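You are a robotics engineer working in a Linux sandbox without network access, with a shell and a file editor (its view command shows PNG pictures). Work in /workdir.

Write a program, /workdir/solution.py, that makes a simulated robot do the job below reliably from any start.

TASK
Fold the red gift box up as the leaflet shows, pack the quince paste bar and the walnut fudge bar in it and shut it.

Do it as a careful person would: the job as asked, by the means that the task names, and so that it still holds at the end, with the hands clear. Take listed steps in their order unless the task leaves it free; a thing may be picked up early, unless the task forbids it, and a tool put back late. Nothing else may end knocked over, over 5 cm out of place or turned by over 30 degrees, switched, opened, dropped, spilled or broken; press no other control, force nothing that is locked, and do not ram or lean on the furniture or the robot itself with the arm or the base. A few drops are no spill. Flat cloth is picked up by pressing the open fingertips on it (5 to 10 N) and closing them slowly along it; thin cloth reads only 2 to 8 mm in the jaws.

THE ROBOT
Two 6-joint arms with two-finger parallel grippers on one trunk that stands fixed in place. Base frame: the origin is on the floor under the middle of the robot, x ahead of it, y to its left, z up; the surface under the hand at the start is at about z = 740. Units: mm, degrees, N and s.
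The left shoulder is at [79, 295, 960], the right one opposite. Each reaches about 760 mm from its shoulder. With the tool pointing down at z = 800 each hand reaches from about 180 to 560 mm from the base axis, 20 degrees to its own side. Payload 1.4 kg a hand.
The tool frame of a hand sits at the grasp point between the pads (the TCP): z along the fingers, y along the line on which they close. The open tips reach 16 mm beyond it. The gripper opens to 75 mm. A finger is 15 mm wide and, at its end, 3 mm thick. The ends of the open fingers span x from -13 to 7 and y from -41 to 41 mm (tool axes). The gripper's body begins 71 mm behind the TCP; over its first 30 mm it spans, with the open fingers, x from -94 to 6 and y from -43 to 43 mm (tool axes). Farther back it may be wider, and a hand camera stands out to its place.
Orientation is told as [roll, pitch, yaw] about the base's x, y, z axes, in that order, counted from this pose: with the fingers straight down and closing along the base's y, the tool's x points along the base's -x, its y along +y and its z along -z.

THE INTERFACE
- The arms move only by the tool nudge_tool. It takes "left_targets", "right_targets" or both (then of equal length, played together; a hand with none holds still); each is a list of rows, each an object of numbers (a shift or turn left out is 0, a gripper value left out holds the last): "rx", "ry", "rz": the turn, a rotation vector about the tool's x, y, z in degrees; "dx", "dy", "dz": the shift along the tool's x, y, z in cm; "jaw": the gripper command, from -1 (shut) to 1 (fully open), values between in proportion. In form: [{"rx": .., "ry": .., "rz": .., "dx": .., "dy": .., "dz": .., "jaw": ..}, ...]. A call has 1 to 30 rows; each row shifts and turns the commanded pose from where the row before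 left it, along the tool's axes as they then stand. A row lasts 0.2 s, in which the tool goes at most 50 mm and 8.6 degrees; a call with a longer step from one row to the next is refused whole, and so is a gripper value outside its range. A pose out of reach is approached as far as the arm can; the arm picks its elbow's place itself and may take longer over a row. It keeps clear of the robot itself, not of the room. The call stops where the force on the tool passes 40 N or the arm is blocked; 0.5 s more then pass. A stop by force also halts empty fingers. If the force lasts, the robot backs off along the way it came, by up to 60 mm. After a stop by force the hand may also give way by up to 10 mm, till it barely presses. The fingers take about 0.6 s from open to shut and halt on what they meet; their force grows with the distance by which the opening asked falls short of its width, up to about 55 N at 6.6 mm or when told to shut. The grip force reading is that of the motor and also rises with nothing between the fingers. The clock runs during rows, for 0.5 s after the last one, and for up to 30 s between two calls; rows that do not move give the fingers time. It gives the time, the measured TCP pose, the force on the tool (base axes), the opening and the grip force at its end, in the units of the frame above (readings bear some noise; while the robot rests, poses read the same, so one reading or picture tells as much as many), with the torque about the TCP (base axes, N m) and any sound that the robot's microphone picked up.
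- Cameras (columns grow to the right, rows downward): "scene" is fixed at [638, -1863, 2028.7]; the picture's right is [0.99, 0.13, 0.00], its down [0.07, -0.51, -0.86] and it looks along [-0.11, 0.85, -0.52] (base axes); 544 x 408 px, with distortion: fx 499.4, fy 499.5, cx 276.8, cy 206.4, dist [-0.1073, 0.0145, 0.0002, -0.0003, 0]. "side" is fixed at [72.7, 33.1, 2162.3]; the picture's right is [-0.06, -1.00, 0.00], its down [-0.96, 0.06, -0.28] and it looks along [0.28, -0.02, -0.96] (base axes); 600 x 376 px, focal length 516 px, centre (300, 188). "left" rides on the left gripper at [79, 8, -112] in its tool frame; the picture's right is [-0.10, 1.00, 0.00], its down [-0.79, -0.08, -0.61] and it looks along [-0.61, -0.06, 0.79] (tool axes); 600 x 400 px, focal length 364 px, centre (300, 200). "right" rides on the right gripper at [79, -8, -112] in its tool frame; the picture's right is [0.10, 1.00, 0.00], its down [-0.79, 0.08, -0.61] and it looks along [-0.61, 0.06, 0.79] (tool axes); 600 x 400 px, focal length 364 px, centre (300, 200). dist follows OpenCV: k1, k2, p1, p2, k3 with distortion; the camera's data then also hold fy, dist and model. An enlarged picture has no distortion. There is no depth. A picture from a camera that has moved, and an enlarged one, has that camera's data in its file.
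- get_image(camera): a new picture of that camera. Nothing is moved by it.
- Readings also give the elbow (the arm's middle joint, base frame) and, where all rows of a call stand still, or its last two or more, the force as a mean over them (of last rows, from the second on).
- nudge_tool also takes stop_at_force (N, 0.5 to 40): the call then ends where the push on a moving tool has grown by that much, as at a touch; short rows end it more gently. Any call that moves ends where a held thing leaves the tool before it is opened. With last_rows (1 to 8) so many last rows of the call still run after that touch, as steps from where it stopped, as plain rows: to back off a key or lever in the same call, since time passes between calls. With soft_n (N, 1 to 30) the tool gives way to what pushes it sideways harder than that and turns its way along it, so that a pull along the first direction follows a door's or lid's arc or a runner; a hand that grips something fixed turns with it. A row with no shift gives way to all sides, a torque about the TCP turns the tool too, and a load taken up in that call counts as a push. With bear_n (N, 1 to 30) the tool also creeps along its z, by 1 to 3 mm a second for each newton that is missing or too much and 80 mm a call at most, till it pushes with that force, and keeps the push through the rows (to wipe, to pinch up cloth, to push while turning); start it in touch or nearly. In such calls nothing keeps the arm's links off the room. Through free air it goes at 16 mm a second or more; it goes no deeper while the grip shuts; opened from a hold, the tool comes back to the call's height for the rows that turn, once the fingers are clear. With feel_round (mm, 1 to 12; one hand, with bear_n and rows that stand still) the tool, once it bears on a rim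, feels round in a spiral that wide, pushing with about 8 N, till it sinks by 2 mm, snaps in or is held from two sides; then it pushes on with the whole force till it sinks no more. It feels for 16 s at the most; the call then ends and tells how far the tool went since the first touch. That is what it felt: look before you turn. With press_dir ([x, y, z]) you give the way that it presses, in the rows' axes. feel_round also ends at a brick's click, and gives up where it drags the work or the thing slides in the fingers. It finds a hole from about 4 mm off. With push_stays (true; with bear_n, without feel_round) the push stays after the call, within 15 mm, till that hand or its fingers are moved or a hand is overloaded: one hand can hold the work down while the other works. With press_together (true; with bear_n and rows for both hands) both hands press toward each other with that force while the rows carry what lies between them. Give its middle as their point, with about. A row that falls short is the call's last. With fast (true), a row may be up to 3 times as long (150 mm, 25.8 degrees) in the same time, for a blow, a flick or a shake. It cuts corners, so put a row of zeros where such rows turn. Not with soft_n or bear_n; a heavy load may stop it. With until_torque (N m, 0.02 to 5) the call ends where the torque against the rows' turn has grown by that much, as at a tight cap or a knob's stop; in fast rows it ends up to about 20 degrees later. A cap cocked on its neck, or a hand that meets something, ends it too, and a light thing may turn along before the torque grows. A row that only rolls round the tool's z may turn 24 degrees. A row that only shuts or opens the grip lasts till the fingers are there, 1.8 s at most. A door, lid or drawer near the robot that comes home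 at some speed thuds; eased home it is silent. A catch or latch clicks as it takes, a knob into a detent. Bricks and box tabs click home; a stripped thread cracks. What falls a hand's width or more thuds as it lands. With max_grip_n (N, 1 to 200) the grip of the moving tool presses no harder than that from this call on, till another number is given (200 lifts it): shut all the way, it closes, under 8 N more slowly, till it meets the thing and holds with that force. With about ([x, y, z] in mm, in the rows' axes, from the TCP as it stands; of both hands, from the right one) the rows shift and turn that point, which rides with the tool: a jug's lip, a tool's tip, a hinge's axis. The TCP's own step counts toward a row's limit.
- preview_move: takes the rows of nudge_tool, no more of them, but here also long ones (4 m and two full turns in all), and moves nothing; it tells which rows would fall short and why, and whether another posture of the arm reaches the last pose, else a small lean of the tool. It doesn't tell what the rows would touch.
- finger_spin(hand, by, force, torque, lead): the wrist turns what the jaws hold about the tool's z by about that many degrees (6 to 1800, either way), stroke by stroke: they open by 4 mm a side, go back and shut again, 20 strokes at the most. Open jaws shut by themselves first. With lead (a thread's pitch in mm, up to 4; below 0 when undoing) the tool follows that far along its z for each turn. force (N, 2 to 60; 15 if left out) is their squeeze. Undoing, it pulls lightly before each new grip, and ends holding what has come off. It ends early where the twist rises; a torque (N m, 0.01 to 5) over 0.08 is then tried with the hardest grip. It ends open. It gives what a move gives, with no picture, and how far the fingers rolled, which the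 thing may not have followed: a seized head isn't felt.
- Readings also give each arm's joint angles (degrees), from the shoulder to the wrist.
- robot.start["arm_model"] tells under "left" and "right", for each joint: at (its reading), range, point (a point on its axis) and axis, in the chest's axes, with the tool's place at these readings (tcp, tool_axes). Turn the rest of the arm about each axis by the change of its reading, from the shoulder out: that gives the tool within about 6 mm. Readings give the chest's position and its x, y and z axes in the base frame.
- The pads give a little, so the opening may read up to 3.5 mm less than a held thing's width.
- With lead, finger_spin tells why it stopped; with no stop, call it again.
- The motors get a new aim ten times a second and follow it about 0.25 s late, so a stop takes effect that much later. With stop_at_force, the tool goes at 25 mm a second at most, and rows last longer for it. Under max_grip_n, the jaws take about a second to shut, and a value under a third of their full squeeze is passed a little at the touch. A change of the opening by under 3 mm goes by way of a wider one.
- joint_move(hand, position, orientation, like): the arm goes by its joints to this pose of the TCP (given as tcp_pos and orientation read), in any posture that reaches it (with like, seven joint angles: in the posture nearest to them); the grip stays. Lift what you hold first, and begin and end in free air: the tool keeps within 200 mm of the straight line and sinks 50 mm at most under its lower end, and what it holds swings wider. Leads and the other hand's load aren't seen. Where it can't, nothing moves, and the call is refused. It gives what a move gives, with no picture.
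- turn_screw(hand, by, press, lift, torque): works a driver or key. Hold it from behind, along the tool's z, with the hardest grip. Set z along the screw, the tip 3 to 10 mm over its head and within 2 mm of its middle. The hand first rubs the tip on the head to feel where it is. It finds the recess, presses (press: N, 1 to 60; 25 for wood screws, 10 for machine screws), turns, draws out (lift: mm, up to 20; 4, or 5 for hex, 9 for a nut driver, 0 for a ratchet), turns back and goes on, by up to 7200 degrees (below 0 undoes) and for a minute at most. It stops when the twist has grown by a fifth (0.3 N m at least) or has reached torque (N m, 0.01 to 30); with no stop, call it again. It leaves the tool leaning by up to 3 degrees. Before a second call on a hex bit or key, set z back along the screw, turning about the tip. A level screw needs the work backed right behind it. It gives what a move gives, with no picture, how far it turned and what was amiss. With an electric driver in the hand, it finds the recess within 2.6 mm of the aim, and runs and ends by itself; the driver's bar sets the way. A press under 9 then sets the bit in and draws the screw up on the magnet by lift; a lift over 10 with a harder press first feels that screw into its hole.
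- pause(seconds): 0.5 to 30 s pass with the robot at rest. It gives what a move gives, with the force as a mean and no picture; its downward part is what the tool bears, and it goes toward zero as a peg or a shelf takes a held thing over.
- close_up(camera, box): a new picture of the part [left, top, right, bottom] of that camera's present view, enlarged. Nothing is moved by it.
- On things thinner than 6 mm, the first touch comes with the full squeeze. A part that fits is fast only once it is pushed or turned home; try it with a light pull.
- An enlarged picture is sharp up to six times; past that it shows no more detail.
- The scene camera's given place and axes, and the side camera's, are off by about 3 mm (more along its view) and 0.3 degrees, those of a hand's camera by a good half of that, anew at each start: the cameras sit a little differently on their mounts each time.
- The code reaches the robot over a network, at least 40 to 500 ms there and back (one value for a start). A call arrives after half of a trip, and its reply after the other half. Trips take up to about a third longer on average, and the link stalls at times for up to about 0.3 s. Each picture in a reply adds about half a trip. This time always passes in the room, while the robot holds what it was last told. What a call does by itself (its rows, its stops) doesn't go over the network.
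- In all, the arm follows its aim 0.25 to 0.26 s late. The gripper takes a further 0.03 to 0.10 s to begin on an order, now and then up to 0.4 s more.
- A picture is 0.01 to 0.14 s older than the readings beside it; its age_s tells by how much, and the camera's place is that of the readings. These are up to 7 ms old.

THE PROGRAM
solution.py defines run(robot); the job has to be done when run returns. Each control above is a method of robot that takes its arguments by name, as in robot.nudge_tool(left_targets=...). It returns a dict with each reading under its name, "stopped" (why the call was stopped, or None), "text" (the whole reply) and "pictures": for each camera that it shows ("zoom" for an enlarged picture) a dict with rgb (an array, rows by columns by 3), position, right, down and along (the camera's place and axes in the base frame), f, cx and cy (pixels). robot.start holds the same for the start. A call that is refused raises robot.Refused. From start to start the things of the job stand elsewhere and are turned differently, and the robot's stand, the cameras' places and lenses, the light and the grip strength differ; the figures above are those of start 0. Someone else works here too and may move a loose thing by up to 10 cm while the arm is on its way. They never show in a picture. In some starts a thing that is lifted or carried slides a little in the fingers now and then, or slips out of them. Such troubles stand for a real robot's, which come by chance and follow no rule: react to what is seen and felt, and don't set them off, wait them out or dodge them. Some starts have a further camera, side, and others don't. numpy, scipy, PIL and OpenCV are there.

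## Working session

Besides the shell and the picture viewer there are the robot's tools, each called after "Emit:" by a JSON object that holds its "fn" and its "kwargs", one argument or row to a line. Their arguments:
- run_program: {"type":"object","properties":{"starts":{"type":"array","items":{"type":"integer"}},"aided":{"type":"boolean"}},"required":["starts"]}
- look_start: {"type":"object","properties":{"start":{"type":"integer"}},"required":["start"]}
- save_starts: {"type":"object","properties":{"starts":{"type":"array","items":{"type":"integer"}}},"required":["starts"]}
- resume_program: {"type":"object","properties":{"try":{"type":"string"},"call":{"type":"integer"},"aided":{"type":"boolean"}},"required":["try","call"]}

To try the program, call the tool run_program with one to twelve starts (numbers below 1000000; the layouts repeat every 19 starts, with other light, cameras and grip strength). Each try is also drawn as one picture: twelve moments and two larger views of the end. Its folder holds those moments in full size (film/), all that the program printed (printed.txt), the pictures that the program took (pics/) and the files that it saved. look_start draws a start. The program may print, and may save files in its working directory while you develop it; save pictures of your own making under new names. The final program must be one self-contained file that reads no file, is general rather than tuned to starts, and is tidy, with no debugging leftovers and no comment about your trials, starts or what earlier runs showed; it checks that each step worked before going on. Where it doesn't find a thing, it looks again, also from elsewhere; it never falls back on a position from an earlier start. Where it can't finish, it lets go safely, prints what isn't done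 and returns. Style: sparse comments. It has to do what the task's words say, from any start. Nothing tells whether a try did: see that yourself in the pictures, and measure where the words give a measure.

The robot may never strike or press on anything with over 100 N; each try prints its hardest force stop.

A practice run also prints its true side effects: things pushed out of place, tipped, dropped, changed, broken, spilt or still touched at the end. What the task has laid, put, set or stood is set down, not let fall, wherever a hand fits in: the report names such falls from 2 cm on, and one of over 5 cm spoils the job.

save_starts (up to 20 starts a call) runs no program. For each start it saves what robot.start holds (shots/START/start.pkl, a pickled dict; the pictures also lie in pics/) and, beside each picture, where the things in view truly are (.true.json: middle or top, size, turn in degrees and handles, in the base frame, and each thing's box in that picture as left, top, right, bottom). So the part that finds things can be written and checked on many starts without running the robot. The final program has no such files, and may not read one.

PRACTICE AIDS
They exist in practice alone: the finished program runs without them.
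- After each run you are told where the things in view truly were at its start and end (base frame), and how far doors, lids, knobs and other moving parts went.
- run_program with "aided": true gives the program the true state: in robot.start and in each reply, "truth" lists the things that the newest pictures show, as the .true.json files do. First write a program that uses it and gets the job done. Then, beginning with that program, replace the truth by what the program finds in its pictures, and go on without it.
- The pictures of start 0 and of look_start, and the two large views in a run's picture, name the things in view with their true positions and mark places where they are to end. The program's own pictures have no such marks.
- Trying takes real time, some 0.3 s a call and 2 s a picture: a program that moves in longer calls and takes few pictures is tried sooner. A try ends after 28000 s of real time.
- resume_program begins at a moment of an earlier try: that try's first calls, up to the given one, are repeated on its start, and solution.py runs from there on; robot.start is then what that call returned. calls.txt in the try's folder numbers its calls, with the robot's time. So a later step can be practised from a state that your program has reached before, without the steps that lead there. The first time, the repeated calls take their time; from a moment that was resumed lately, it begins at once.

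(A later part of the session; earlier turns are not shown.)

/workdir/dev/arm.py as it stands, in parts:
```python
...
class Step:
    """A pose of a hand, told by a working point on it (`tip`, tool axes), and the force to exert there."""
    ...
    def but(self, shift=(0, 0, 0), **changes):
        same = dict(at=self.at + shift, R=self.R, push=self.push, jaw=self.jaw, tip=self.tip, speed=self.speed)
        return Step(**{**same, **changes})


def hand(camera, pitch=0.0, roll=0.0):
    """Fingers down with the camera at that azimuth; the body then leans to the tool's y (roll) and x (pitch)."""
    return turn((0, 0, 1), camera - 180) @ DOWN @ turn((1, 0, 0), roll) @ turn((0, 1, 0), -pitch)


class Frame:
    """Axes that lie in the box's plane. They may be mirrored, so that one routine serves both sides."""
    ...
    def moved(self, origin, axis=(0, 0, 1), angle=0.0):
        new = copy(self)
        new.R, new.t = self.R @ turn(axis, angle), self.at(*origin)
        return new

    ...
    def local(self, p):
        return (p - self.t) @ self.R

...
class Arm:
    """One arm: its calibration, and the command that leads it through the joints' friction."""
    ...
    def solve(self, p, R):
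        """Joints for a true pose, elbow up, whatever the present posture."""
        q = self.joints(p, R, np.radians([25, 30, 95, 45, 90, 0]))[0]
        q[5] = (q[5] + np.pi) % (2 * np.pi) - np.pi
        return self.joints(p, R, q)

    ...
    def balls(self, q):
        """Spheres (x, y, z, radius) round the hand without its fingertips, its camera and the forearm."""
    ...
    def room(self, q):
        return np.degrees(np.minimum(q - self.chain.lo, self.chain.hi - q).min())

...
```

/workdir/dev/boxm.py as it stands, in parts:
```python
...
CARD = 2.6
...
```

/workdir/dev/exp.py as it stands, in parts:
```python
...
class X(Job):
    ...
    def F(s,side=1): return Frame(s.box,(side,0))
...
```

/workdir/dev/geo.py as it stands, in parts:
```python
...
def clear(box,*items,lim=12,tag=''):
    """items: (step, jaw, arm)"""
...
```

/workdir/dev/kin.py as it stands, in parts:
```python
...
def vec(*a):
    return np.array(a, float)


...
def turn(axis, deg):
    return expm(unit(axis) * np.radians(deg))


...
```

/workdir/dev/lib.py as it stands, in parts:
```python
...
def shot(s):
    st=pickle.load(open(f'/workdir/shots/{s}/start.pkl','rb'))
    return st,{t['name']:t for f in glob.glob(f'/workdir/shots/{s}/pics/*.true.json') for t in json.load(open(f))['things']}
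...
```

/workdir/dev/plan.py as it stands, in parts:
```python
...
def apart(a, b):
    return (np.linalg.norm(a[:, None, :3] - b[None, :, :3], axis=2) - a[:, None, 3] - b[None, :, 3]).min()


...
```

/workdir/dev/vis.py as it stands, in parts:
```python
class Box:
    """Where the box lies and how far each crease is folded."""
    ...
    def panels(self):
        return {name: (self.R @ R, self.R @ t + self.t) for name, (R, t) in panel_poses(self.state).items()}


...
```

```bash
cd /workdir; cat dev/vis.py dev/plan.py dev/geo.py dev/lib.py dev/dry.py; cat dev/t28.py dev/t27.py dev/sheet.py
```

```text
class Box:
    """Where the box lies and how far each crease is folded."""

    def __init__(self, x, y, yaw, **folds):
        self.state = dict(x=x, y=y, yaw=yaw, **folds)
        self.R, self.t = turn((0, 0, 1), yaw), vec(x, y, TABLE)

    def __getitem__(self, name):
        return self.state.get(name, 0.0)

    def but(self, **changes):
        return Box(**{**self.state, **changes})

    def at(self, u, v, w=0.0):
        return self.R @ vec(u, v, w) + self.t

    def local(self, p):
        return (p - self.t) @ self.R

    def panels(self):
        return {name: (self.R @ R, self.R @ t + self.t) for name, (R, t) in panel_poses(self.state).items()}


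class View:
    """A picture without distortion and its camera's pose."""

    def __init__(self, picture):
        self.f, self.c = picture['f'], vec(picture['cx'], picture['cy'])
        self.rgb = picture['rgb']
        if 'dist' in picture:
            K = np.array([[self.f, 0, self.c[0] - 0.5], [0, picture['fy'], self.c[1] - 0.5], [0, 0, 1]])
            self.rgb = cv2.undistort(self.rgb, K, np.array(picture['dist'], float))
        self.p = vec(*picture['position'])
        self.R = Rotation.from_matrix(np.c_[picture['right'], picture['down'], picture['along']]).as_matrix()
        smooth = cv2.GaussianBlur(self.rgb.astype(np.float32), (0, 0), 0.7)
        self.light = smooth.mean(2)
        self.red = (smooth[..., 0] - smooth[..., 1:].max(2)) / (smooth[..., 0] + 15)
        card = self.red > 0.5
        self.bright = np.median(self.light[card]) * 1.1 if card.sum() > 50 else 50.0

    def project(self, X, shift=None):
        p, R = self.p, self.R
        if shift is not None:
            p, R = p + shift[:3], expm(np.radians(shift[3:])) @ R
        d = (X - p) @ R
        return self.f * d[..., :2] / np.maximum(d[..., 2:], 5.0) + self.c

    def sample(self, image, x, outside=np.nan):
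        return map_coordinates(image, [x[..., 1] - 0.5, x[..., 0] - 0.5], order=1, cval=outside)

    def evidence(self):
        """1 on red card, -1 on what is light and not red, 0 on what may be a hand."""
        return np.float32(self.red > 0.42) - np.float32((self.red < 0.3) & (self.light > self.bright))

    def silhouette(self, box, shift=None):
        mask = np.zeros(self.red.shape, np.uint8)
        for name, (R, t) in box.panels().items():
            x = self.project(CORNERS[name] @ R.T + t, shift)
            cv2.fillConvexPoly(mask, cv2.convexHull(np.int32(np.clip(x - 0.5, -2e4, 2e4) * 8)), 1, shift=3)
        return mask

    def matches(self, box, shift, reach):
        """For points on the model's outline, the nearest step from red to light along the normal."""
        mask, found = self.silhouette(box, shift), {}
        steps = np.arange(-reach - 4, reach + 4.01, 0.5)
        for name, (R, t) in box.panels().items():
            P, T = EDGES[name]
            N = np.cross(T, (0, 0, 1))
            x, ahead, out, top = (self.project((P + d) @ R.T + t, shift) for d in (0, T, N, vec(0, 0, CARD)))
            n = (ahead - x)[:, ::-1] * (-1, 1)
            n *= (np.sign(((out - x) * n).sum(1)) / (np.linalg.norm(n, axis=1) + 1e-9))[:, None]
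            upper = (((top - x) * n).sum(1) > 0)[:, None]
            x, P = np.where(upper, top, x), P + upper * vec(0, 0, CARD)
            free = (self.sample(mask, x + 2.5 * n, 1) == 0) & (self.sample(mask, x + 5 * n, 1) == 0)
            P, x, n = P[free], x[free], n[free]
            line = x[:, None] + steps[:, None] * n[:, None]
            red, light = self.sample(self.red, line), self.sample(self.light, line)
            step = ((red[:, 7:-8] > 0.4) & (red[:, 8:-7] <= 0.4) & (red[:, 15:] < 0.28)
                    & (light[:, 15:] > self.bright))
            i = np.flatnonzero(step.any(1))
            if len(i):
                k = np.where(step[i], np.abs(steps[7:-8]), 1e9).argmin(1) + 7
                offset = steps[k] + 0.5 * (red[i, k] - 0.4) / (red[i, k] - red[i, k + 1])
                found[name] = P[i], n[i], x[i] + offset[:, None] * n[i]
        return found


def fit_box(views, box, free, slack, reaches):
    """Fits the box's `free` values (name: spread) and each camera's pose (spread `slack`) to the outline.

    Returns the box, the cameras' shifts and the number of close edge points on each panel."""
    names = list(free)
    spread = np.r_[list(free.values()), np.repeat(np.array(slack * len(views), float), 3)]
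    x = np.zeros(len(spread))

    def unpack(x):
        x = x * spread
        return box.but(**{n: box[n] + d for n, d in zip(names, x)}), x[len(names):].reshape(-1, 6)

    def errors(x):
        model, shifts = unpack(x)
        poses = model.panels()
        return [(name, ((view.project(P @ poses[name][0].T + poses[name][1], shift) - to) * n).sum(1))
                for view, shift, found in zip(views, shifts, seen) for name, (P, n, to) in found.items()]

    for reach in reaches:
        model, shifts = unpack(x)
        seen = [view.matches(model, shift, reach) for view, shift in zip(views, shifts)]
        if not any(seen):
            return box, unpack(x * 0)[1], {}
        scale = max(reach / 5, 0.7)
        for _ in range(3):
            e = np.concatenate([e for _, e in errors(x)])
            J = np.array([np.concatenate([e for _, e in errors(x + d)]) - e for d in np.eye(len(x)) * 1e-4]).T * 1e4
            w = 0.3 / (scale ** 2 + e ** 2)
            x = x - np.linalg.solve(J.T @ (J * w[:, None]) + np.eye(len(x)), J.T @ (w * e) + x)
    close = {}
    for name, e in errors(x):
        close[name] = close.get(name, 0) + int((np.abs(e) < 1.5).sum())
    return *unpack(x), close


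GRID = 4.0


def table_grid(w=0.0):
    x, y = np.meshgrid(np.arange(0, 1100, GRID), np.arange(-800, 800, GRID))
    return np.dstack([x, y, np.full_like(x, TABLE + w)])


def search_blank(views):
    """The flat blank's rough place, by template, and the share of it that shows red."""
    grid = table_grid(CARD)
    seen = [view.sample(view.evidence(), view.project(grid), 0) for view in views]
    score = np.float32(np.max(seen, 0) + 0.3 * np.minimum(np.min(seen, 0), 0) * (np.max(seen, 0) <= 0))
    best = 0.0, None
    for yaw in range(-180, 180, 5):
        shape = np.zeros((161, 161), np.float32)
        for panel in PANELS.values():
            outline = np.array(panel[3]) @ turn((0, 0, 1), yaw)[:2, :2].T
            cv2.fillPoly(shape, [np.int32(np.round(outline / GRID + 80))], 1)
        kernel = 2 * shape - cv2.dilate(shape, np.ones((9, 9)))
        _, top, _, (i, j) = cv2.minMaxLoc(cv2.filter2D(score, -1, kernel, borderType=cv2.BORDER_CONSTANT))
        top /= np.abs(kernel).sum()
        if top > best[0]:
            best = top, Box(*grid[j, i, :2], yaw)
    return best[1], best[0]


# Nooks of the blank's outline in pairs; a fingertip in each cages the blank.
NOOKS = [((145, -65), (-145, 65)), ((145, -65), (-113, 127)), ((145, -65), (-87, 226)),
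         ((113, 127), (-113, 127)), ((0, -119), (87, 226))]
RIM = np.vstack([EDGES[name][0][::3] for name in PANELS])


def wrapped(angle):
    return (angle + 180) % 360 - 180


def apart(a, b):
    return (np.linalg.norm(a[:, None, :3] - b[None, :, :3], axis=2) - a[:, None, 3] - b[None, :, 3]).min()


def slid(box, goal, s):
    return box.but(x=box['x'] + (goal['x'] - box['x']) * s, y=box['y'] + (goal['y'] - box['y']) * s,
                   yaw=box['yaw'] + wrapped(goal['yaw'] - box['yaw']) * s)


def remaining(box, goal):
    return np.linalg.norm(box.t - goal.t) + 3 * abs(wrapped(box['yaw'] - goal['yaw']))


def plan_slide(arms, box, goal, near, far):
    """The nooks for the two arms, and the place nearest to the goal that they can bring the blank to."""
    pairs = [[(s * u, v) for u, v in pair[::k]] for pair in NOOKS for s in (1, -1) for k in (1, -1)]
    turn_by = wrapped(goal['yaw'] - box['yaw'])
    ends = [Box(goal['x'] + dx, goal['y'] + dy, box['yaw'] + turn_by * s)
            for s in (1, 0.85, 0.7, 0.55, 0.4, 0.2, 0) for dx in (0, -30, 30) for dy in (0, -40, 40, -80, 80)]
    for end in sorted(ends, key=lambda end: remaining(end, goal)):
        way = [slid(box, end, s) for s in np.linspace(0, 1, 7)]
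        if max((RIM @ b.R[0]).max() + b['x'] for b in way) > far:
            continue
        options = []
        for pair in pairs:
            spots = np.array([[b.at(*nook) for nook in pair] for b in way])
            reach = max(arm.distance(p) for row in spots for arm, p in zip(arms, row))
            if spots[..., 0].min() > max(near, 265) and reach < 565 and (spots[:, 0, 1] - spots[:, 1, 1]).min() > 60:
                options.append((max(reach, 470) - 0.2 * np.linalg.norm(spots[0, 0] - spots[0, 1]), pair, spots))
        for _, pair, spots in sorted(options, key=lambda option: option[0]):
            if all(apart(*(arm.balls(arm.solve(step.p, step.R)[0]) for arm, p in zip(arms, row)
                           for step in [Step(p, arm.easy(p))])) > 20 for row in spots[::2]):
                return pair, end
    return None, None
"""dev only: hand point cloud, clearances, drawings"""
from scipy.spatial import cKDTree
def hand_cloud(jaw):
    h=(jaw+1)*18.75; P=[]; L=[]
    for z in np.r_[np.arange(16.5,-20,-2.5),np.arange(-20,-72,-5)]:
        x0=np.interp(z,[-71,-52,-42,-25,15],[-94,-90,-60,-40,-7]); t=np.interp(z,[-50,-38,-10,16.5],[30,25,10,3])
        for s in (1,-1):
            for x in np.linspace(x0,7,2+int((7-x0)/4)):
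                for y in (h,h+t): P.append((x,s*y,z)); L.append('tip' if z>0 else 'fing')
            for y in np.linspace(h,h+t,2+int(t/4)):
                for x in (x0,7): P.append((x,s*y,z)); L.append('tip' if z>0 else 'fing')
    for x in np.linspace(-94,6,16):
        for y in np.linspace(-43,43,14):
            for z in np.linspace(-101,-71,5):
                if x in(-94,6) or abs(y)==43 or z in(-101,-71): P.append((x,y,z)); L.append('body')
    for z in np.arange(-101,-200,-7):
        for a in np.arange(0,6.28,.25): P.append((-44.5+31*np.cos(a),31*np.sin(a),z)); L.append('wrist')
    for c,r,l in (((79,0,-112),24,'cam'),((40,0,-118),9,'cam'),((20,0,-121),9,'cam'),((55,0,-116),9,'cam')):
        for p in SPH: P.append(np.array(c)+r*p); L.append(l)
    return np.array(P),np.array(L)
_i=np.arange(120)+.5; _z=1-2*_i/120; SPH=np.c_[np.sqrt(1-_z**2)*np.cos(_i*2.39996),np.sqrt(1-_z**2)*np.sin(_i*2.39996),_z]
_HC={}
def cloud(step,jaw=None,arm=None):
    jaw=round(step.jaw if jaw is None else jaw,1)
    if jaw not in _HC: _HC[jaw]=hand_cloud(jaw)
    P,L=_HC[jaw]; P=P@step.R.T+step.p
    if arm is not None:
        q,m=arm.solve(step.p,step.R)
        if m>1 or arm.room(q)<3: print('   REACH',round(m),np.degrees(q).round())
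        B=arm.balls(q)[-7:]; P=np.vstack([P]+[b[:3]+b[3]*SPH for b in B]); L=np.r_[L,['arm']*(7*120)]
    return P,L
def panel_dist(P,name,R,t):
    l=(P-t)@R; o=np.array(PANELS[name][3],float); a=o; d=np.roll(o,-1,0)-o
    s=np.clip(((l[:,None,:2]-a)*d).sum(2)/(d*d).sum(1),0,1); e=np.linalg.norm(l[:,None,:2]-a-s[...,None]*d,axis=2).min(1)
    y=l[:,1:2]; cr=((a[:,1]>y)!=(a[:,1]+d[:,1]>y))&(l[:,0:1]<a[:,0]+(y-a[:,1])*d[:,0]/np.where(d[:,1]==0,1e-9,d[:,1]))
    ins=cr.sum(1)%2==1; w=l[:,2]-CARD/2
    return np.hypot(np.where(ins,0,e),np.maximum(abs(w)-CARD/2,0)),ins,w
def clear(box,*items,lim=12,tag=''):
    """items: (step, jaw, arm)"""
    out=[]; C=[cloud(*i) for i in items]
    for k,(P,L) in enumerate(C):
        for name,(R,t) in box.panels().items():
            d,ins,w=panel_dist(P,name,R,t); i=d.argmin()
            if d[i]<lim:
                m=ins&(abs(w)<25); deep=min(w[m].max(),-w[m].min()) if d[i]<1.5 and m.any() else 0
                out.append(f'{k}:{name}/{L[i]} {d[i]:.0f}'+(f'(deep {deep:.0f})' if deep>0 else ''))
        m=L!='tip'; i=P[m,2].argmin()
        if P[m,2][i]-TABLE<lim-4: out.append(f'{k}:table/{L[m][i]} {P[m,2][i]-TABLE:.0f}')
    if len(C)==2:
        d,j=cKDTree(C[0][0]).query(C[1][0]); i=d.argmin()
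        if d[i]<40: out.append(f'HANDS {C[0][1][j[i]]}/{C[1][1][i]} {d[i]:.0f}')
    print(tag,'|',', '.join(out))
def draw(box,*items,views=((0,0),(90,0),(0,90)),size=420,span=420,c=(0,0,90),tag=''):
    C=[cloud(*i)[0] for i in items]; ims=[]
    for az,el in views:
        E=box.R@turn((0,0,1),az)@turn((1,0,0),-el); im=np.full((size,size,3),255,'u1')
        pr=lambda P:np.int32(((P-box.at(*c))@E)[:,[0,2]]*(1,-1)*size/span+size/2)
        for P,col in zip(C,((0,0,200),(0,140,0))):
            for x,y in pr(P):
                if 0<=x<size and 0<=y<size: im[y,x]=col
        for n,(R,t) in box.panels().items():
            cv2.polylines(im,[pr(np.array([(u,v,CARD/2) for u,v in PANELS[n][3]])@R.T+t)],True,(220,0,0),1)
        cv2.putText(im,str(tag),(4,16),0,.5,(0,0,0),1); ims.append(im)
    return np.hstack(ims)
def show(rows): cv2.imwrite('/workdir/pics/g.png',np.vstack(rows)[...,::-1])
import sys,pickle,json,glob,time
sys.path.insert(0,'/workdir/dev'); import sheet
for _f in ('kin','boxm','vis','arm','plan','geo'): exec(compile(open(f'/workdir/dev/{_f}.py').read(),_f,'exec'))
np.set_printoptions(precision=1,suppress=True,linewidth=170)
def shot(s):
    st=pickle.load(open(f'/workdir/shots/{s}/start.pkl','rb'))
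    return st,{t['name']:t for f in glob.glob(f'/workdir/shots/{s}/pics/*.true.json') for t in json.load(open(f))['things']}
def overlay(view,box,shift=None):
    im=view.rgb.copy()
    for n,(R,t) in box.panels().items():
        x=view.project(np.array([(u,v,CARD/2) for u,v in PANELS[n][3]])@R.T+t,shift)
        cv2.polylines(im,[np.int32(np.clip(x-.5,-2e4,2e4)*8)],True,(0,255,0),1,cv2.LINE_AA,3)
    return im
"""dry run of solution.py against a kinematic stand-in: prints reach warnings and clearances"""
import pickle,sys,numpy as np,builtins,os
ns={}; exec(open('solution.py').read(),ns); exec(open('dev/geo.py').read(),ns)
st=pickle.load(open(f'shots/{sys.argv[1]}/start.pkl','rb'))
import json,glob
st['truth']=[t for f in glob.glob(f'shots/{sys.argv[1]}/pics/*.true.json') for t in json.load(open(f))['things']]
class Fake:
    class Refused(Exception): pass
    def __init__(s):
        s.start=st; s.r={k:v for k,v in st.items() if k not in('pictures','truth')}; s.r['text']='heard: click, click'; s.t=0
        s.ch={h:ns['Chain'](st['arm_model'][h],np.array(st['chest position'])) for h in ('left','right')}
        s.pose={h:(np.array(st[h+'_tcp_pos']),ns['from_rpy'](st[h+'_orientation'])) for h in s.ch}; s.q={h:s.ch[h].q0 for h in s.ch}
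        s.arms={h:ns['Arm'](h,st) for h in s.ch}
        if ns['STATE']:
            import base64,zlib
            d=pickle.loads(zlib.decompress(base64.b64decode(ns['STATE'])))
            for h in s.ch: s.q[h]=d[h]['aim']; s.put(h,*d[h]['sent']); s.arms[h].cal=d[h]['cal']
    def put(s,h,p,R):
        s.pose[h]=p,R; s.q[h]=s.ch[h].ik(p,R,s.q[h])[0]; q=np.degrees(s.q[h])
        s.r.update({h+'_tcp_pos':list(p),h+'_orientation':list(ns['to_rpy'](R)),h+'_joint angles':list(np.insert(q,2,0))})
    def joint_move(s,hand,position,orientation,**k):
        s.put(hand,np.array(position),ns['from_rpy'](orientation)); return dict(s.r)
    def nudge_tool(s,left_targets=None,right_targets=None,**k):
        m=1e9; worst={}
        for i in range(len(left_targets or right_targets)):
            for h,rows in (('left',left_targets),('right',right_targets)):
                if rows:
                    r=rows[i];p,R=s.pose[h]; s.put(h,p+R@np.array([r.get(k,0) for k in('dx','dy','dz')])*10,R@ns['expm'](np.radians([r.get(k,0) for k in('rx','ry','rz')])))
            for h,rows in (('left',left_targets),('right',right_targets)):
                if rows and 'JOB' in ns:
                    p,R=s.arms[h].true(s.q[h]); P,Lb=ns['cloud'](ns['Step'](p,R,tip=(0,0,0)),rows[i]['jaw'])
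                    B=s.arms[h].balls(s.q[h])[-7:]; P=np.vstack([P[::2]]+[b[:3]+b[3]*ns['SPH'][::2] for b in B]); Lb=np.r_[Lb[::2],['arm']*(7*60)]
                    keep=(Lb!='tip')&(P[:,2]<1000); P,Lb=P[keep],Lb[keep]
                    if len(P) and not np.any(ns['JOB'].arms[h=='right'].push):
                      for name,(Rp,t) in ns['JOB'].box.panels().items():
                        near=abs((P-t)@Rp[:,2])<8
                        if near.any():
                            d=ns['panel_dist'](P[near],name,Rp,t)[0]; j=d.argmin()
                            if d[j]<4: worst.setdefault((h[0],name,str(Lb[near][j])),i)
            a,b=[s.arms[h].balls(s.q[h]) for h in s.ch]; a[15:,3]+=12; b[15:,3]+=12; a[:15,3]-=4; b[:15,3]-=4
            m=min(m,(np.linalg.norm(a[:,None,:3]-b[None,:,:3],axis=2)-a[:,None,3]-b[None,:,3]).min()); s.t+=.2
        s.t+=.7
        if worst and os.environ.get('HIT'): builtins.print('call',ns['JOB'].robot.n,'touch',' '.join('/'.join(k)+'@%d'%i for k,i in worst.items()))
        if m<14: builtins.print('ARMS CLOSE',round(m),np.round(s.pose['left'][0]),np.round(s.pose['right'][0]))
        return dict(s.r)
    def get_image(s,camera,**k): s.t+=.3; return dict(stopped=None,pictures={camera:st['pictures'][camera]})
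    def close_up(s,camera,**k): s.t+=.3; return dict(stopped=None,pictures={'zoom':st['pictures'][camera]})
    def pause(s,seconds): s.t+=seconds; return dict(s.r)
ns['print']=lambda *a: builtins.print(*a) if (len(sys.argv)>2 or str(a[0]).startswith(('REACH','=='))) else None
ns['Arm'].pose=lambda s:s.true(s.aim)
ns["DRY"]=True; f=Fake(); os.chdir('/tmp'); ns['run'](f); print('sim time',f.t)
from lib import *
st,_=shot(17); A={1:Arm('right',st),-1:Arm('left',st)}
rows=[]
for xc in (430,445):
  side=1
  box=Box(xc,0,-90,front=86,back=86,lid=0,**{k+n:v for n in 'LR' for k,v in dict(fear=90,bear=90,outer=90,top=80,inner=100).items()})
  W=Frame(box,(0,1),(-side,0),(side*88.3,0))
  pin=W((-3, 116, CARD), hand(180, 28, 5), jaw=-1, tip=(7, 0, 16.5))
  F=W.moved((54.1+64.7*np.cos(np.radians(86)),11.7,66),(0,1,0),0)
  for pitch,roll in ((35,0),(45,0),(45,-10)):
    for th,az,w in ((-30,12,75),(0,12,75),(45,12,75),(90,10,75),(120,8,60),(155,6,22)):
        c,s=np.cos(np.radians(th)),np.sin(np.radians(th))
        stp=F(vec(-46*s+2*c,-46*c-2*s,52),hand(90+az,-pitch,roll),jaw=w/37.5-1,tip=(7,-w/2-(3 if th<90 else 0),16.5))
        b=box.but(wingR=max(th,0))
        clear(b,(stp,None,A[side]),(pin,None,A[-side]),lim=8,tag=f'{xc} p{pitch} r{roll} th={th} q={np.degrees(A[side].solve(stp.p,stp.R)[0]).round()}')
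        if xc==445 and pitch==45 and roll==0 and th in(0,155): rows.append(draw(b,(stp,None,A[side]),(pin,None,A[-side]),span=440,c=(40,30,140)))
show(rows)
from lib import *
log=pickle.load(open(glob.glob('/workdir/runs/%03d_*/log.pkl'%int(sys.argv[1]))[0],'rb'))
for n,(name,k,r) in enumerate(log):
    if 'left_tcp_pos' in r: print(n,name,r['time_s'],[len(v) for v in k.values() if isinstance(v,list)],*[(r[h+'_tcp_pos'],r[h+'_wrist_force'],r[h+'_width']) for h in('left','right')])
print(log[-1][2]['text'])
import pickle,sys,numpy as np,cv2
def load(run):
    import glob
    return pickle.load(open(glob.glob(f'/workdir/runs/{int(run):03d}_*')[0]+'/log.pkl','rb'))
def pics(log):
    return [(i,c,p) for i,(n,k,r) in enumerate(log) if i for c,p in r.get('pictures',{}).items()]
def sheet(items,name,cols=3,size=(600,400),gain=1.0):
    rows=(len(items)+cols-1)//cols
    W=np.zeros((rows*size[1],cols*size[0],3),'u1')
    for j,(t,im) in enumerate(items):
        s=min(size[0]/im.shape[1],size[1]/im.shape[0]); im=cv2.resize(im,None,fx=s,fy=s,interpolation=cv2.INTER_AREA)[:size[1],:size[0]]
        im=np.clip(im*float(gain),0,255).astype('u1')
        cv2.putText(im,str(t),(4,16),0,.55,(0,255,255),2)
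        W[j//cols*size[1]:j//cols*size[1]+im.shape[0],j%cols*size[0]:j%cols*size[0]+im.shape[1]]=im
    cv2.imwrite(f'/workdir/pics/{name}.png',W[...,::-1])
if __name__=='__main__':
    log=load(sys.argv[1]); P=pics(log)
    sel=eval('P['+sys.argv[2]+']') if len(sys.argv)>2 else P
    cols=int(sys.argv[3]) if len(sys.argv)>3 else 3
    w=int(sys.argv[4]) if len(sys.argv)>4 else 600
    sheet([(f'{i} {c}',p['rgb']) for i,c,p in sel],'s',cols,(w,w*2//3),1.2); print(len(P))
```

View /workdir/pics/leaf.png

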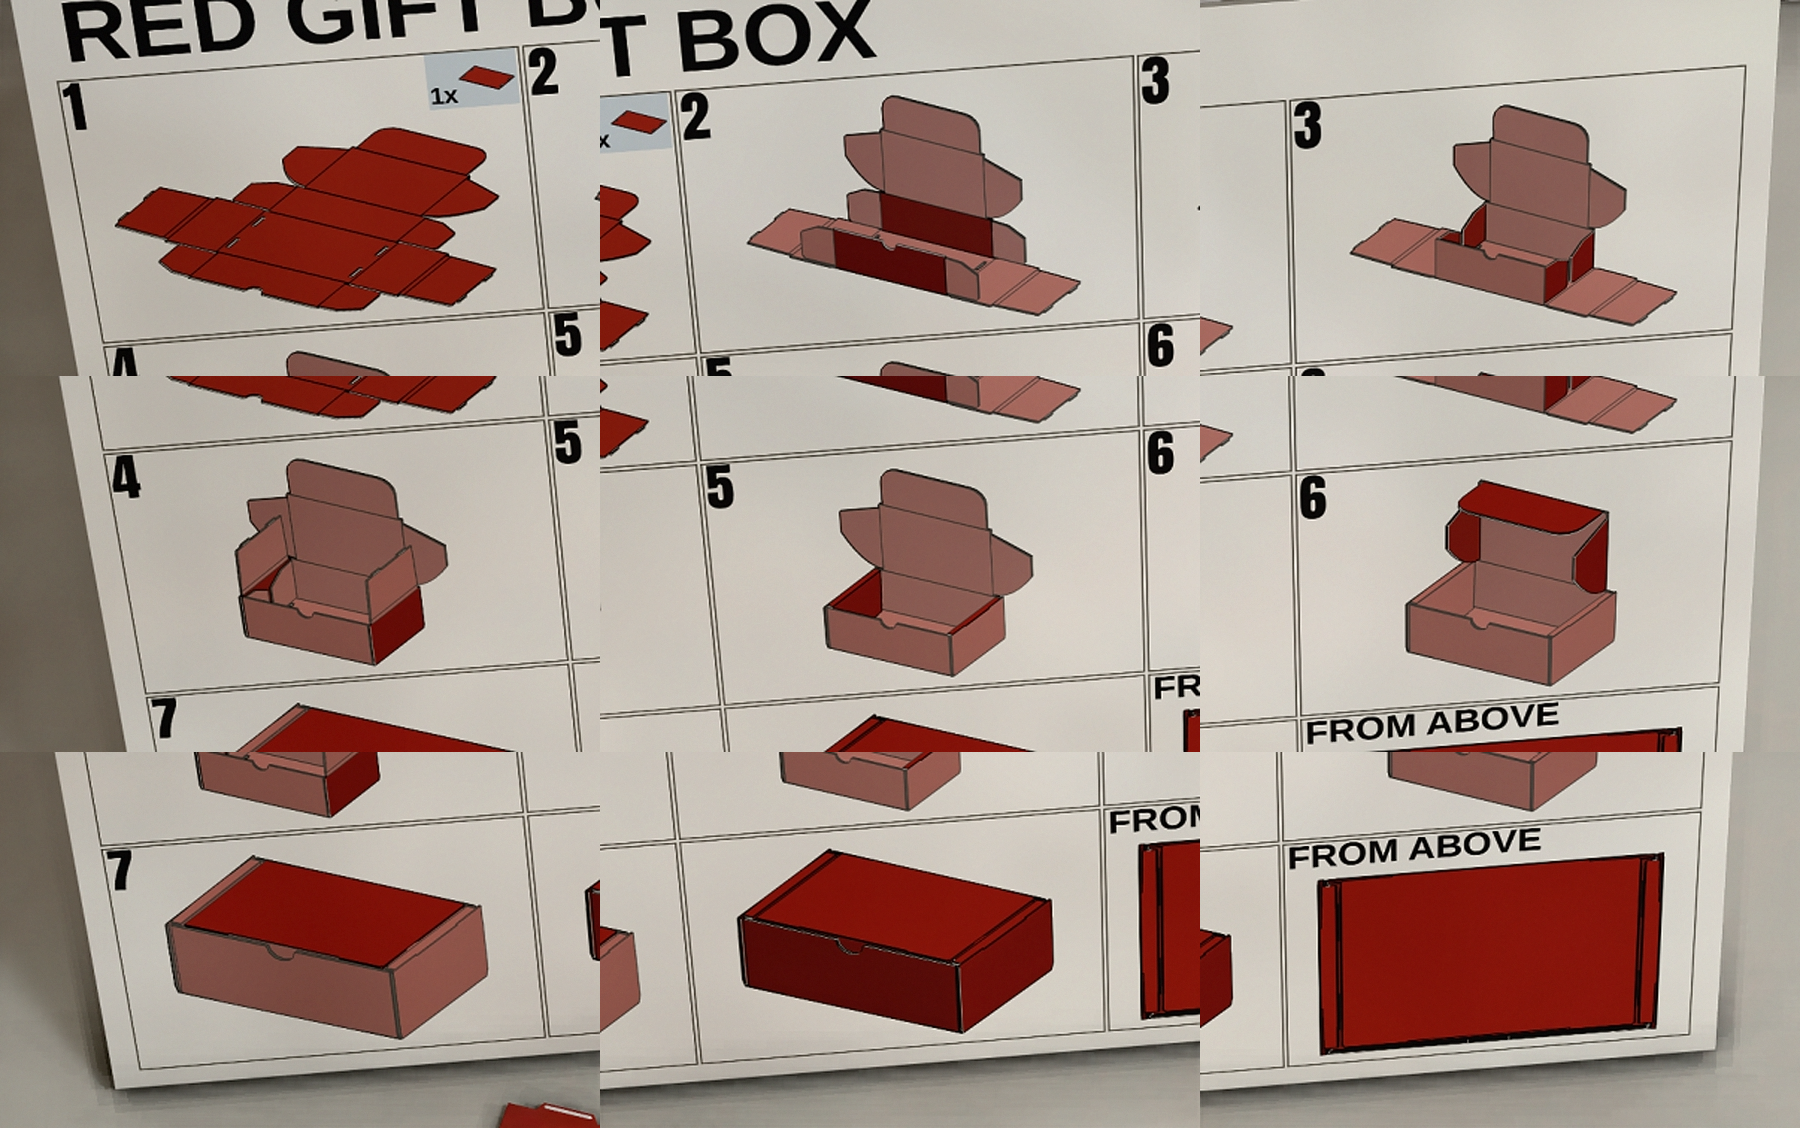

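```bash
cd /workdir; ls runs | tail -12; cat runs/063*/printed.txt | cut -c1-230; cat runs/056*/printed.txt | cut -c1-230; cat dev/e13.py dev/e16.py dev/e20.py dev/e21.py
```

```text
052_start17
053_start17
054_start17
055_start17
056_start17
057_start17
058_start17
059_start17
060_start17
061_start17
062_start17
063_start17
   look innerL=100 topL=79 outerL=90 front=85 wingL=1.3 back=83 fearR=98 lid=-6 outerR=40 topR=16 innerR=1.4 bearR=94 box 428,-3,741 -91 0
roll 0 r 146 tip (87 -10 113) err (7 5 0) rot (1 0 -1) F (1 0 -2) w0.0 g38 | innerL=100 topL=79 outerL=90 front=85 back=83 fearR=98 lid=-6 outerR=82 topR=20 innerR=2.7 bearR=94 box 428,-3,741 -91 0
roll 115 r 147 tip (53 -10 38) err (-11 5 13) rot (1 2 0) F (1 -2 1) w74.8 g0 | innerL=100 topL=79 outerL=90 front=85 back=83 fearR=90 lid=-6 outerR=87 topR=80 innerR=54 bearR=89 box 428,-3,741 -91 0
roll 140 r 148 tip (65 -3 25) err (-13 -2 10) rot (0 2 1) F (-1 0 3) w50.6 g0 | innerL=100 topL=79 outerL=90 front=85 back=83 fearR=89 lid=-6 outerR=89 topR=89 innerR=65 bearR=90 box 428,-3,741 -91 0
roll 160 r 149 tip (72 -2 21) err (-7 -3 4) rot (-1 1 1) F (-2 0 3) w28.5 g1 | innerL=100 topL=79 outerL=90 front=85 back=83 fearR=89 lid=-6 outerR=89 topR=89 innerR=76 bearR=89 box 428,-3,741 -91 0
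home r 150 tip (84 -1 26) err (1 -4 0) rot (0 0 0) F (-1 2 2) w8.9 g24 | innerL=100 topL=79 outerL=90 front=85 back=83 fearR=90 lid=-6 outerR=90 topR=70 innerR=110 bearR=90 box 428,-3,741 -91 0
w14 r 151 tip (85 -4 25) err (0 -2 3) rot (0 0 0) F (-2 1 -2) w13.3 g0 | innerL=100 topL=79 outerL=90 front=85 back=83 fearR=90 lid=-6 outerR=90 topR=69 innerR=109 bearR=90 box 429,-3,741 -91 0
pinched r 152 tip (84 -5 25) err (0 0 3) rot (0 0 0) F (-2 3 0) w8.5 g27 | innerL=100 topL=79 outerL=90 front=85 back=83 fearR=90 lid=-6 outerR=90 topR=71 innerR=109 bearR=90 box 428,-4,742 -91 0
down r 153 tip (84 -9 17) err (0 4 7) rot (0 -1 -1) F (0 -3 25) w8.7 g27 | innerL=100 topL=79 outerL=90 front=85 back=83 fearR=90 lid=-6 outerR=90 topR=72 innerR=108 bearR=90 box 428,-4,741 -91 0
open r 154 tip (87 -9 17) err (-3 3 7) rot (0 0 0) F (2 -3 1) w25.8 g0 | innerL=100 topL=79 outerL=90 front=85 back=83 fearR=90 lid=-6 outerR=90 topR=72 innerR=107 bearR=90 box 429,-4,741 -91 0
rolled r 155 tip (87 -54 151) err (-3 3 -1) rot (0 1 0) F (-1 1 -1) w47.8 g0 | innerL=100 topL=79 outerL=90 front=85 wingL=1.2 back=83 fearR=90 lid=-6 outerR=90 topR=72 innerR=107 bearR=90 box 429,-4,741 -91 0
MARK rollR 155
   look innerL=100 topL=79 outerL=90 front=85 wingL=1.2 back=83 fearR=90 lid=-6 outerR=90 topR=72 innerR=107 bearR=90 box 429,-4,741 -91 0
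behind r 158 tip (120 95 121) err (3 1 10) rot (0 0 0) F (0 5 -1) w0.1 g37 | innerL=100 topL=79 outerL=90 front=85 back=83 fearR=90 lid=-6 outerR=90 topR=72 innerR=107 bearR=90 box 429,-4,741 -91 0
wing -8 r 159 tip (118 82 132) err (1 2 -1) rot (0 0 0) F (0 -5 0) w40.0 g0 | innerL=100 topL=79 outerL=90 front=85 back=83 fearR=90 lid=-6 outerR=90 topR=72 innerR=107 wingR=1.8 bearR=90 box 429,-4,741 -91 0
wing 8 r 160 tip (119 68 130) err (0 4 1) rot (1 0 0) F (1 -6 1) w74.8 g0 | innerL=100 topL=79 outerL=90 front=85 back=84 fearR=90 lid=-2.3 outerR=90 topR=72 innerR=107 wingR=8 bearR=90 box 429,-4,741 -91 0
wing 30 r 161 tip (113 55 121) err (1 1 10) rot (0 0 0) F (3 6 -1) w74.7 g0 | innerL=100 topL=79 outerL=90 front=85 back=85 fearR=90 lid=-1.6 outerR=90 topR=73 innerR=106 wingR=17 bearR=90 box 429,-4,741 -91 0
wing 55 r 162 tip (100 41 123) err (3 2 8) rot (0 0 0) F (2 5 -1) w74.7 g0 | innerL=100 topL=79 outerL=90 front=85 back=85 fearR=90 lid=-1.8 outerR=90 topR=73 innerR=106 wingR=48 bearR=90 box 429,-4,741 -91 0
wing 80 r 163 tip (82 34 124) err (3 1 7) rot (1 0 0) F (3 6 -2) w74.8 g0 | innerL=100 topL=79 outerL=90 front=85 back=85 lid=-4 outerR=90 tuck=-1.0 topR=73 innerR=106 wingR=81 bearR=90 box 429,-4,741 -91 0
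wing 100 r 164 tip (66 31 124) err (4 3 7) rot (1 0 0) F (1 0 -1) w74.8 g0 | innerL=100 topL=79 outerL=90 front=85 back=85 lid=-7 outerR=90 tuck=-1.0 topR=73 innerR=106 wingR=106 bearR=90 box 429,-4,741 -91 0
wing 120 r 165 tip (53 39 136) err (4 0 -5) rot (0 0 0) F (2 -6 1) w65.9 g0 | innerL=100 topL=79 outerL=90 front=85 back=85 lid=-10 outerR=90 tuck=-1.0 topR=73 innerR=106 wingR=124 bearR=90 box 429,-4,741 -91 0
wing 140 r 166 tip (45 48 128) err (0 0 3) rot (1 0 1) F (2 4 -1) w44.2 g0 | innerL=100 topL=79 outerL=90 front=85 back=85 lid=-10 outerR=90 tuck=-1.0 topR=73 innerR=106 wingR=140 bearR=90 box 429,-4,741 -91 0
wing 155 r 167 tip (40 57 126) err (-1 0 6) rot (1 0 0) F (2 5 0) w22.2 g0 | innerL=100 topL=79 outerL=90 front=85 back=84 lid=-7 outerR=90 tuck=-1.0 topR=73 innerR=106 wingR=156 bearR=90 box 429,-4,741 -91 0
held r 168 tip (40 57 125) err (-1 0 6) rot (1 0 0) F (2 6 0) w22.2 g0 | innerL=100 topL=79 outerL=90 front=85 back=84 lid=-7 outerR=90 tuck=-1.0 topR=73 innerR=106 wingR=156 bearR=90 box 429,-4,741 -91 0
wing off r 170 tip (141 -37 127) err (2 1 4) rot (0 0 -1) F (0 4 -1) w0.0 g38 | innerL=100 topL=79 outerL=90 front=85 back=84 fearR=90 lid=-8 outerR=90 topR=73 innerR=106 wingR=92 bearR=90 box 429,-4,741 -91 0
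MARK wingR 170
   look innerL=100 topL=79 fearL=89 outerL=90 front=85 back=84 fearR=90 outerR=90 topR=73 innerR=106 wingR=92 bearR=90 box 429,-4,741 -91 0
real time 89.2 calls 171
w14 l 110 tip (-82 -3 24) err (-3 -1 -2) rot (0 1 1) F (-2 -3 3) w14.1 g1 | innerL=102 topL=72 fearL=90 outerL=90 bearL=89 front=86 wingL=1.4 back=83 fearR=-42 bearR=-16 box 424,-1,741 -91 0
w14 up l 111 tip (-82 -4 27) err (-3 0 3) rot (0 0 1) F (1 0 -4) w14.0 g0 | innerL=102 topL=72 fearL=89 outerL=90 bearL=89 front=86 wingL=1.4 back=83 fearR=-42 bearR=-16 box 424,-1,741 -91 0
g5 l 112 tip (-83 -6 28) err (-2 1 2) rot (1 0 0) F (2 1 1) w8.8 g17 | innerL=110 topL=70 fearL=90 outerL=90 bearL=90 front=86 wingL=1.4 back=83 fearR=-42 bearR=-16 box 425,-1,741 -91 0
d8 l 113 tip (-83 -7 26) err (-2 2 2) rot (1 0 0) F (0 -1 7) w8.8 g18 | innerL=110 topL=70 fearL=90 outerL=90 bearL=90 front=86 wingL=1.4 back=83 fearR=-42 bearR=-16 box 425,-1,741 -91 0
d16 l 114 tip (-83 -8 23) err (-2 3 3) rot (1 0 1) F (0 -4 21) w9.1 g19 | innerL=100 topL=80 fearL=90 outerL=90 bearL=90 front=86 wingL=1.4 back=83 fearR=-42 bearR=-16 box 425,-1,741 -91 0 heard: click, click
d24 l 115 tip (-85 -10 16) err (0 5 8) rot (1 0 1) F (-2 -6 28) w9.3 g19 | innerL=100 topL=80 fearL=90 outerL=90 bearL=90 front=86 wingL=1.4 back=83 fearR=-42 bearR=-16 box 425,-1,741 -91 0
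d0 l 116 tip (-84 -6 23) err (-1 1 1) rot (0 1 1) F (-2 -4 4) w9.2 g19 | innerL=100 topL=80 fearL=90 outerL=90 bearL=90 front=86 wingL=1.4 back=83 fearR=-42 bearR=-16 box 425,-1,741 -91 0
open l 117 tip (-84 -6 23) err (-1 1 1) rot (0 1 1) F (-1 -1 2) w26.0 g0 | innerL=100 topL=79 fearL=90 outerL=90 bearL=89 front=86 wingL=1.4 back=83 fearR=-42 bearR=-16 box 425,-1,741 -91 0
MARK tried 117
real time 39.4 calls 117
def go(robot):
    x=X(robot); L,R=x.L,x.R; rig=x.rig
    x.survey(); x.mark('cal')
    box=x.box; Xs=RIM@box.R[0]+box['x']; x.near,x.far=Xs.min()+35,Xs.max()+15
    x.side=1 if box.R[1,1]>0 else -1
    goal=Box(np.clip(425,x.near+60,x.far-235),-30*x.side,-90+80*x.side)
    for k in range(3):
        if remaining(x.box,goal)<40: break
        pair,end=plan_slide(x.arms,x.box,goal,x.near,x.far); print(pair,end.state)
        x.slide(pair,end)
        if DRY: x.T['box']=([end['x'],end['y'],741],end['yaw'],0)
    x.mark('S')
    lid,fr=x.arms[::x.side]; F=x.F(x.side); H=hand(180,10,38); T=(0,-3,16.5); U=-25
    rig.swing({lid:F((U,0,50),H,jaw=-1,tip=T),fr:F((U,-125,60),hand(180,0,-8),jaw=1)})
    x.mv(lid,[F((U,0,12),H,tip=T),F((U,0,0),H,tip=T,speed=35),F((U,0,-3),H,(0,0,-18),tip=T)],100,'press')
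    x.mark('held')
    def arc(F,r,th,rad,tan,Hh,tip,**k):
        t=np.radians(th); e=vec(0,-np.cos(t),np.sin(t)); n=vec(0,np.sin(t),np.cos(t))
        return F(vec(U,-54.1,1.3)+r*e-1.3*n,Hh,-rad*e+tan*n,tip=tip,**k)
    for roll,D,N in ((8,7,7),(8,7,7),(16,7,7),(16,7,9),(24,7,9)):
        F=x.F(x.side); Hh=hand(180,0,-roll); T=(0,-37.5,16.5)
        print('==',roll,D,N)
        x.mv(fr,[F((U,-124,12),Hh,jaw=1,tip=T),F((U,-124,0),Hh,tip=T,speed=35),F((U,-124,-4),Hh,(0,0,-D),tip=T)],100,'down')
        for n in (3,N*.7,N,N+2):
            x.mv(fr,[F((U,-120+n/2,-4),Hh,(0,n,-D),tip=T)],40,'in %d'%n)
            if x.box.local(fr.point())[1]>-110 and not DRY: break
        else:
            x.mv(fr,[arc(F,63,th,N,min(6,th/4),Hh,T) for th in (3,10,20,30)]+[arc(F,65,42,N*.5,6,Hh,T)],60,'up')
        x.mv(fr,[arc(F,65,20,0,0,Hh,T),F((U,-135,30),Hh,tip=T)],80,'off')
        if x.T['front']>8: break
    x.mark('lifted')
def go(robot):
    x=X(robot); x.raise_back(); x.raise_front(); x.turn_box(Box(410,0,-90))
def go(robot):
    x=X(robot)
    x.finish_back(); x.raise_front(); x.turn_box(Box(430,0,-90)); x.look(w=200)
def go(robot):
    x=X(robot)
    x.pin(-1); x.look((-130,0,30),w=95); x.fold_ears(-1); x.mark('earsL'); x.square_up(-1); x.mark('square'); x.raise_side(-1); x.mark('outer'); x.roll_side(-1); x.mark('rollL'); x.look(w=200)
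```

```bash
cd /workdir
cat > dev/t29.py <<'E'
from lib import *
st,_=shot(17); A={1:Arm('right',st),-1:Arm('left',st)}
rows=[]
box=Box(430,0,-90,front=85,back=84,lid=-8,wingR=92,**{k+n:v for n in 'LR' for k,v in dict(fear=90,bear=90,outer=90,top=80,inner=100).items()})
W=Frame(box,(0,1),(1,0),(-88.3,0))
for v,y,p,r in ((-10,123,22,12),(-15,105,25,10),(-15,95,25,10),(-12,100,28,8)):
    pin=W((v,y,CARD),hand(180,p,r),jaw=-1,tip=(7,0,16.5))
    E,t=box.panels()['lid']; F=W.moved(W.local(E@vec(-76.6,186,1.3)+t))
    for ang,w in ((100,75),(155,22)):
        c,s=np.cos(np.radians(ang)),np.sin(np.radians(ang))
        stp=F(vec(1.3*c-43*s,-1.3*s-43*c,0),hand(102-ang/26,-45,min(0,(ang-120)/8)),jaw=w/37.5-1,tip=(7,-w/2,16.5))
        clear(box.but(wingL=ang),(pin,None,A[1]),(stp,None,A[-1]),tag=f'{v,y,p,r,ang}',lim=14)
    print(apart(A[1].balls(A[1].solve(pin.p,pin.R)[0]),A[-1].balls(A[-1].solve(stp.p,stp.R)[0])))
box=box.but(wingL=92)
print('tuck')
for side in (1,):
  W=Frame(box,(0,1),(-side,0),(0,0))
  for az in (90,270):
    for beta in (0,20,-20,40,-40):
      out=[]
      for th in (0,14,45,80,100,115):
        E,t=box.but(tuck=th).panels()['tuck']; at=E@vec(side*10,223.9+15,1.3)+t
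        lean=th-14
        R=W.R@turn((0,1,0),-lean)@hand(az,beta,0)*W.flip
        s_=Step(at,R,jaw=-.95); q,m=A[side].solve(s_.p,s_.R); out.append(f'{A[side].room(q):.0f}/{m:.0f}')
        if th in(14,115): print('   ',np.degrees(q).round())
      print(az,beta,out)
E
cd dev; python3 t29.py
```

```text
(-10, 123, 22, 12, 100) | 0:base/tip 0, 0:lid/fing 14, 0:fearR/fing 5, 0:bearR/fing 12, 0:wingR/fing 0(deep 25), 0:outerR/body 7, 0:topR/fing 3, 0:innerR/fing 1, 1:wingL/tip 0
(-10, 123, 22, 12, 155) | 0:base/tip 0, 0:lid/fing 14, 0:fearR/fing 5, 0:bearR/fing 12, 0:wingR/fing 0(deep 25), 0:outerR/body 7, 0:topR/fing 3, 0:innerR/fing 1, 1:lid/tip 0(deep 22), 1:tuck/fing 0, 1:wingL/tip 0(deep 22)
103.18892731235374
(-15, 105, 25, 10, 100) | 0:base/tip 0, 0:front/fing 10, 0:wingR/body 0(deep 10), 0:topR/body 10, 0:innerR/body 10, 1:wingL/tip 0
(-15, 105, 25, 10, 155) | 0:base/tip 0, 0:front/fing 10, 0:wingR/body 0(deep 10), 0:topR/body 10, 0:innerR/body 10, 1:lid/tip 0(deep 22), 1:tuck/fing 0, 1:wingL/tip 0(deep 22), HANDS body/tip 37
91.91270323587503
(-15, 95, 25, 10, 100) | 0:base/tip 0, 0:front/fing 10, 0:wingR/body 0(deep 0), 1:wingL/tip 0
(-15, 95, 25, 10, 155) | 0:base/tip 0, 0:front/fing 10, 0:wingR/body 0(deep 0), 1:lid/tip 0(deep 22), 1:tuck/fing 0, 1:wingL/tip 0(deep 22), HANDS body/tip 28
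85.2514186605865
(-12, 100, 28, 8, 100) | 0:base/tip 0, 0:front/fing 9, 0:wingR/body 0, 1:wingL/tip 0
(-12, 100, 28, 8, 155) | 0:base/tip 0, 0:front/fing 9, 0:wingR/body 0, 1:lid/tip 0(deep 22), 1:tuck/fing 0, 1:wingL/tip 0(deep 22), HANDS body/tip 31
88.78916489964794
tuck
    [ 28.  68.  11. 101.  90. 118.]
    [  43.   58.  126. -109.  132.   80.]
90 0 ['-33/74', '-13/36', '-3/0', '8/0', '12/0', '-21/0']
    [ 34.  67.  13. 105. 106. 125.]
    [  50.   65.  110. -114.  158.   67.]
90 20 ['-38/119', '-17/63', '-16/0', '-11/0', '18/0', '-26/0']
    [ 22.  54.  42.  77.  72. 113.]
    [  33.   55.  131. -107.  102.   84.]
90 -20 ['1/33', '5/0', '5/0', '15/0', '6/0', '-19/0']
    [ 39.  70.  16. 118. 120. 136.]
    [  53.   94.   42. -161.  171.  -18.]
90 40 ['-45/158', '-30/120', '-36/39', '-61/0', '-26/0', '-73/0']
    [ 17.  46.  66.  54.  52. 112.]
    [  23.   53.  128. -100.   72.   86.]
90 -40 ['6/0', '6/0', '9/0', '19/0', '8/0', '-12/0']
    [ 36.  56.  38.  85.  90. -54.]
    [  52.   63.  108.  -98.  140. -104.]
270 0 ['-5/114', '3/68', '36/0', '43/0', '24/0', '-10/0']
    [ 31.  63.  19.  87.  73. -58.]
    [  46.   58.  123. -102.  115.  -99.]
270 20 ['2/75', '1/35', '59/0', '46/0', '12/0', '-14/0']
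    [ 41.  60.  38.  93. 105. -48.]
    [  54.   74.   83. -100.  161. -118.]
270 -20 ['-13/146', '-5/107', '12/21', '25/0', '14/0', '-12/0']
    [ 24.  52.  44.  66.  54. -59.]
    [  37.   55.  131. -104.   86.  -97.]
270 40 ['-14/34', '22/0', '55/0', '41/0', '6/0', '-16/0']
    [ 44.  66.  38. 104. 118. -40.]
    [ 53. 103. -12.  66. 189. -16.]
270 -40 ['-22/171', '-16/143', '-4/84', '-17/37', '-12/33', '-14/0']
```

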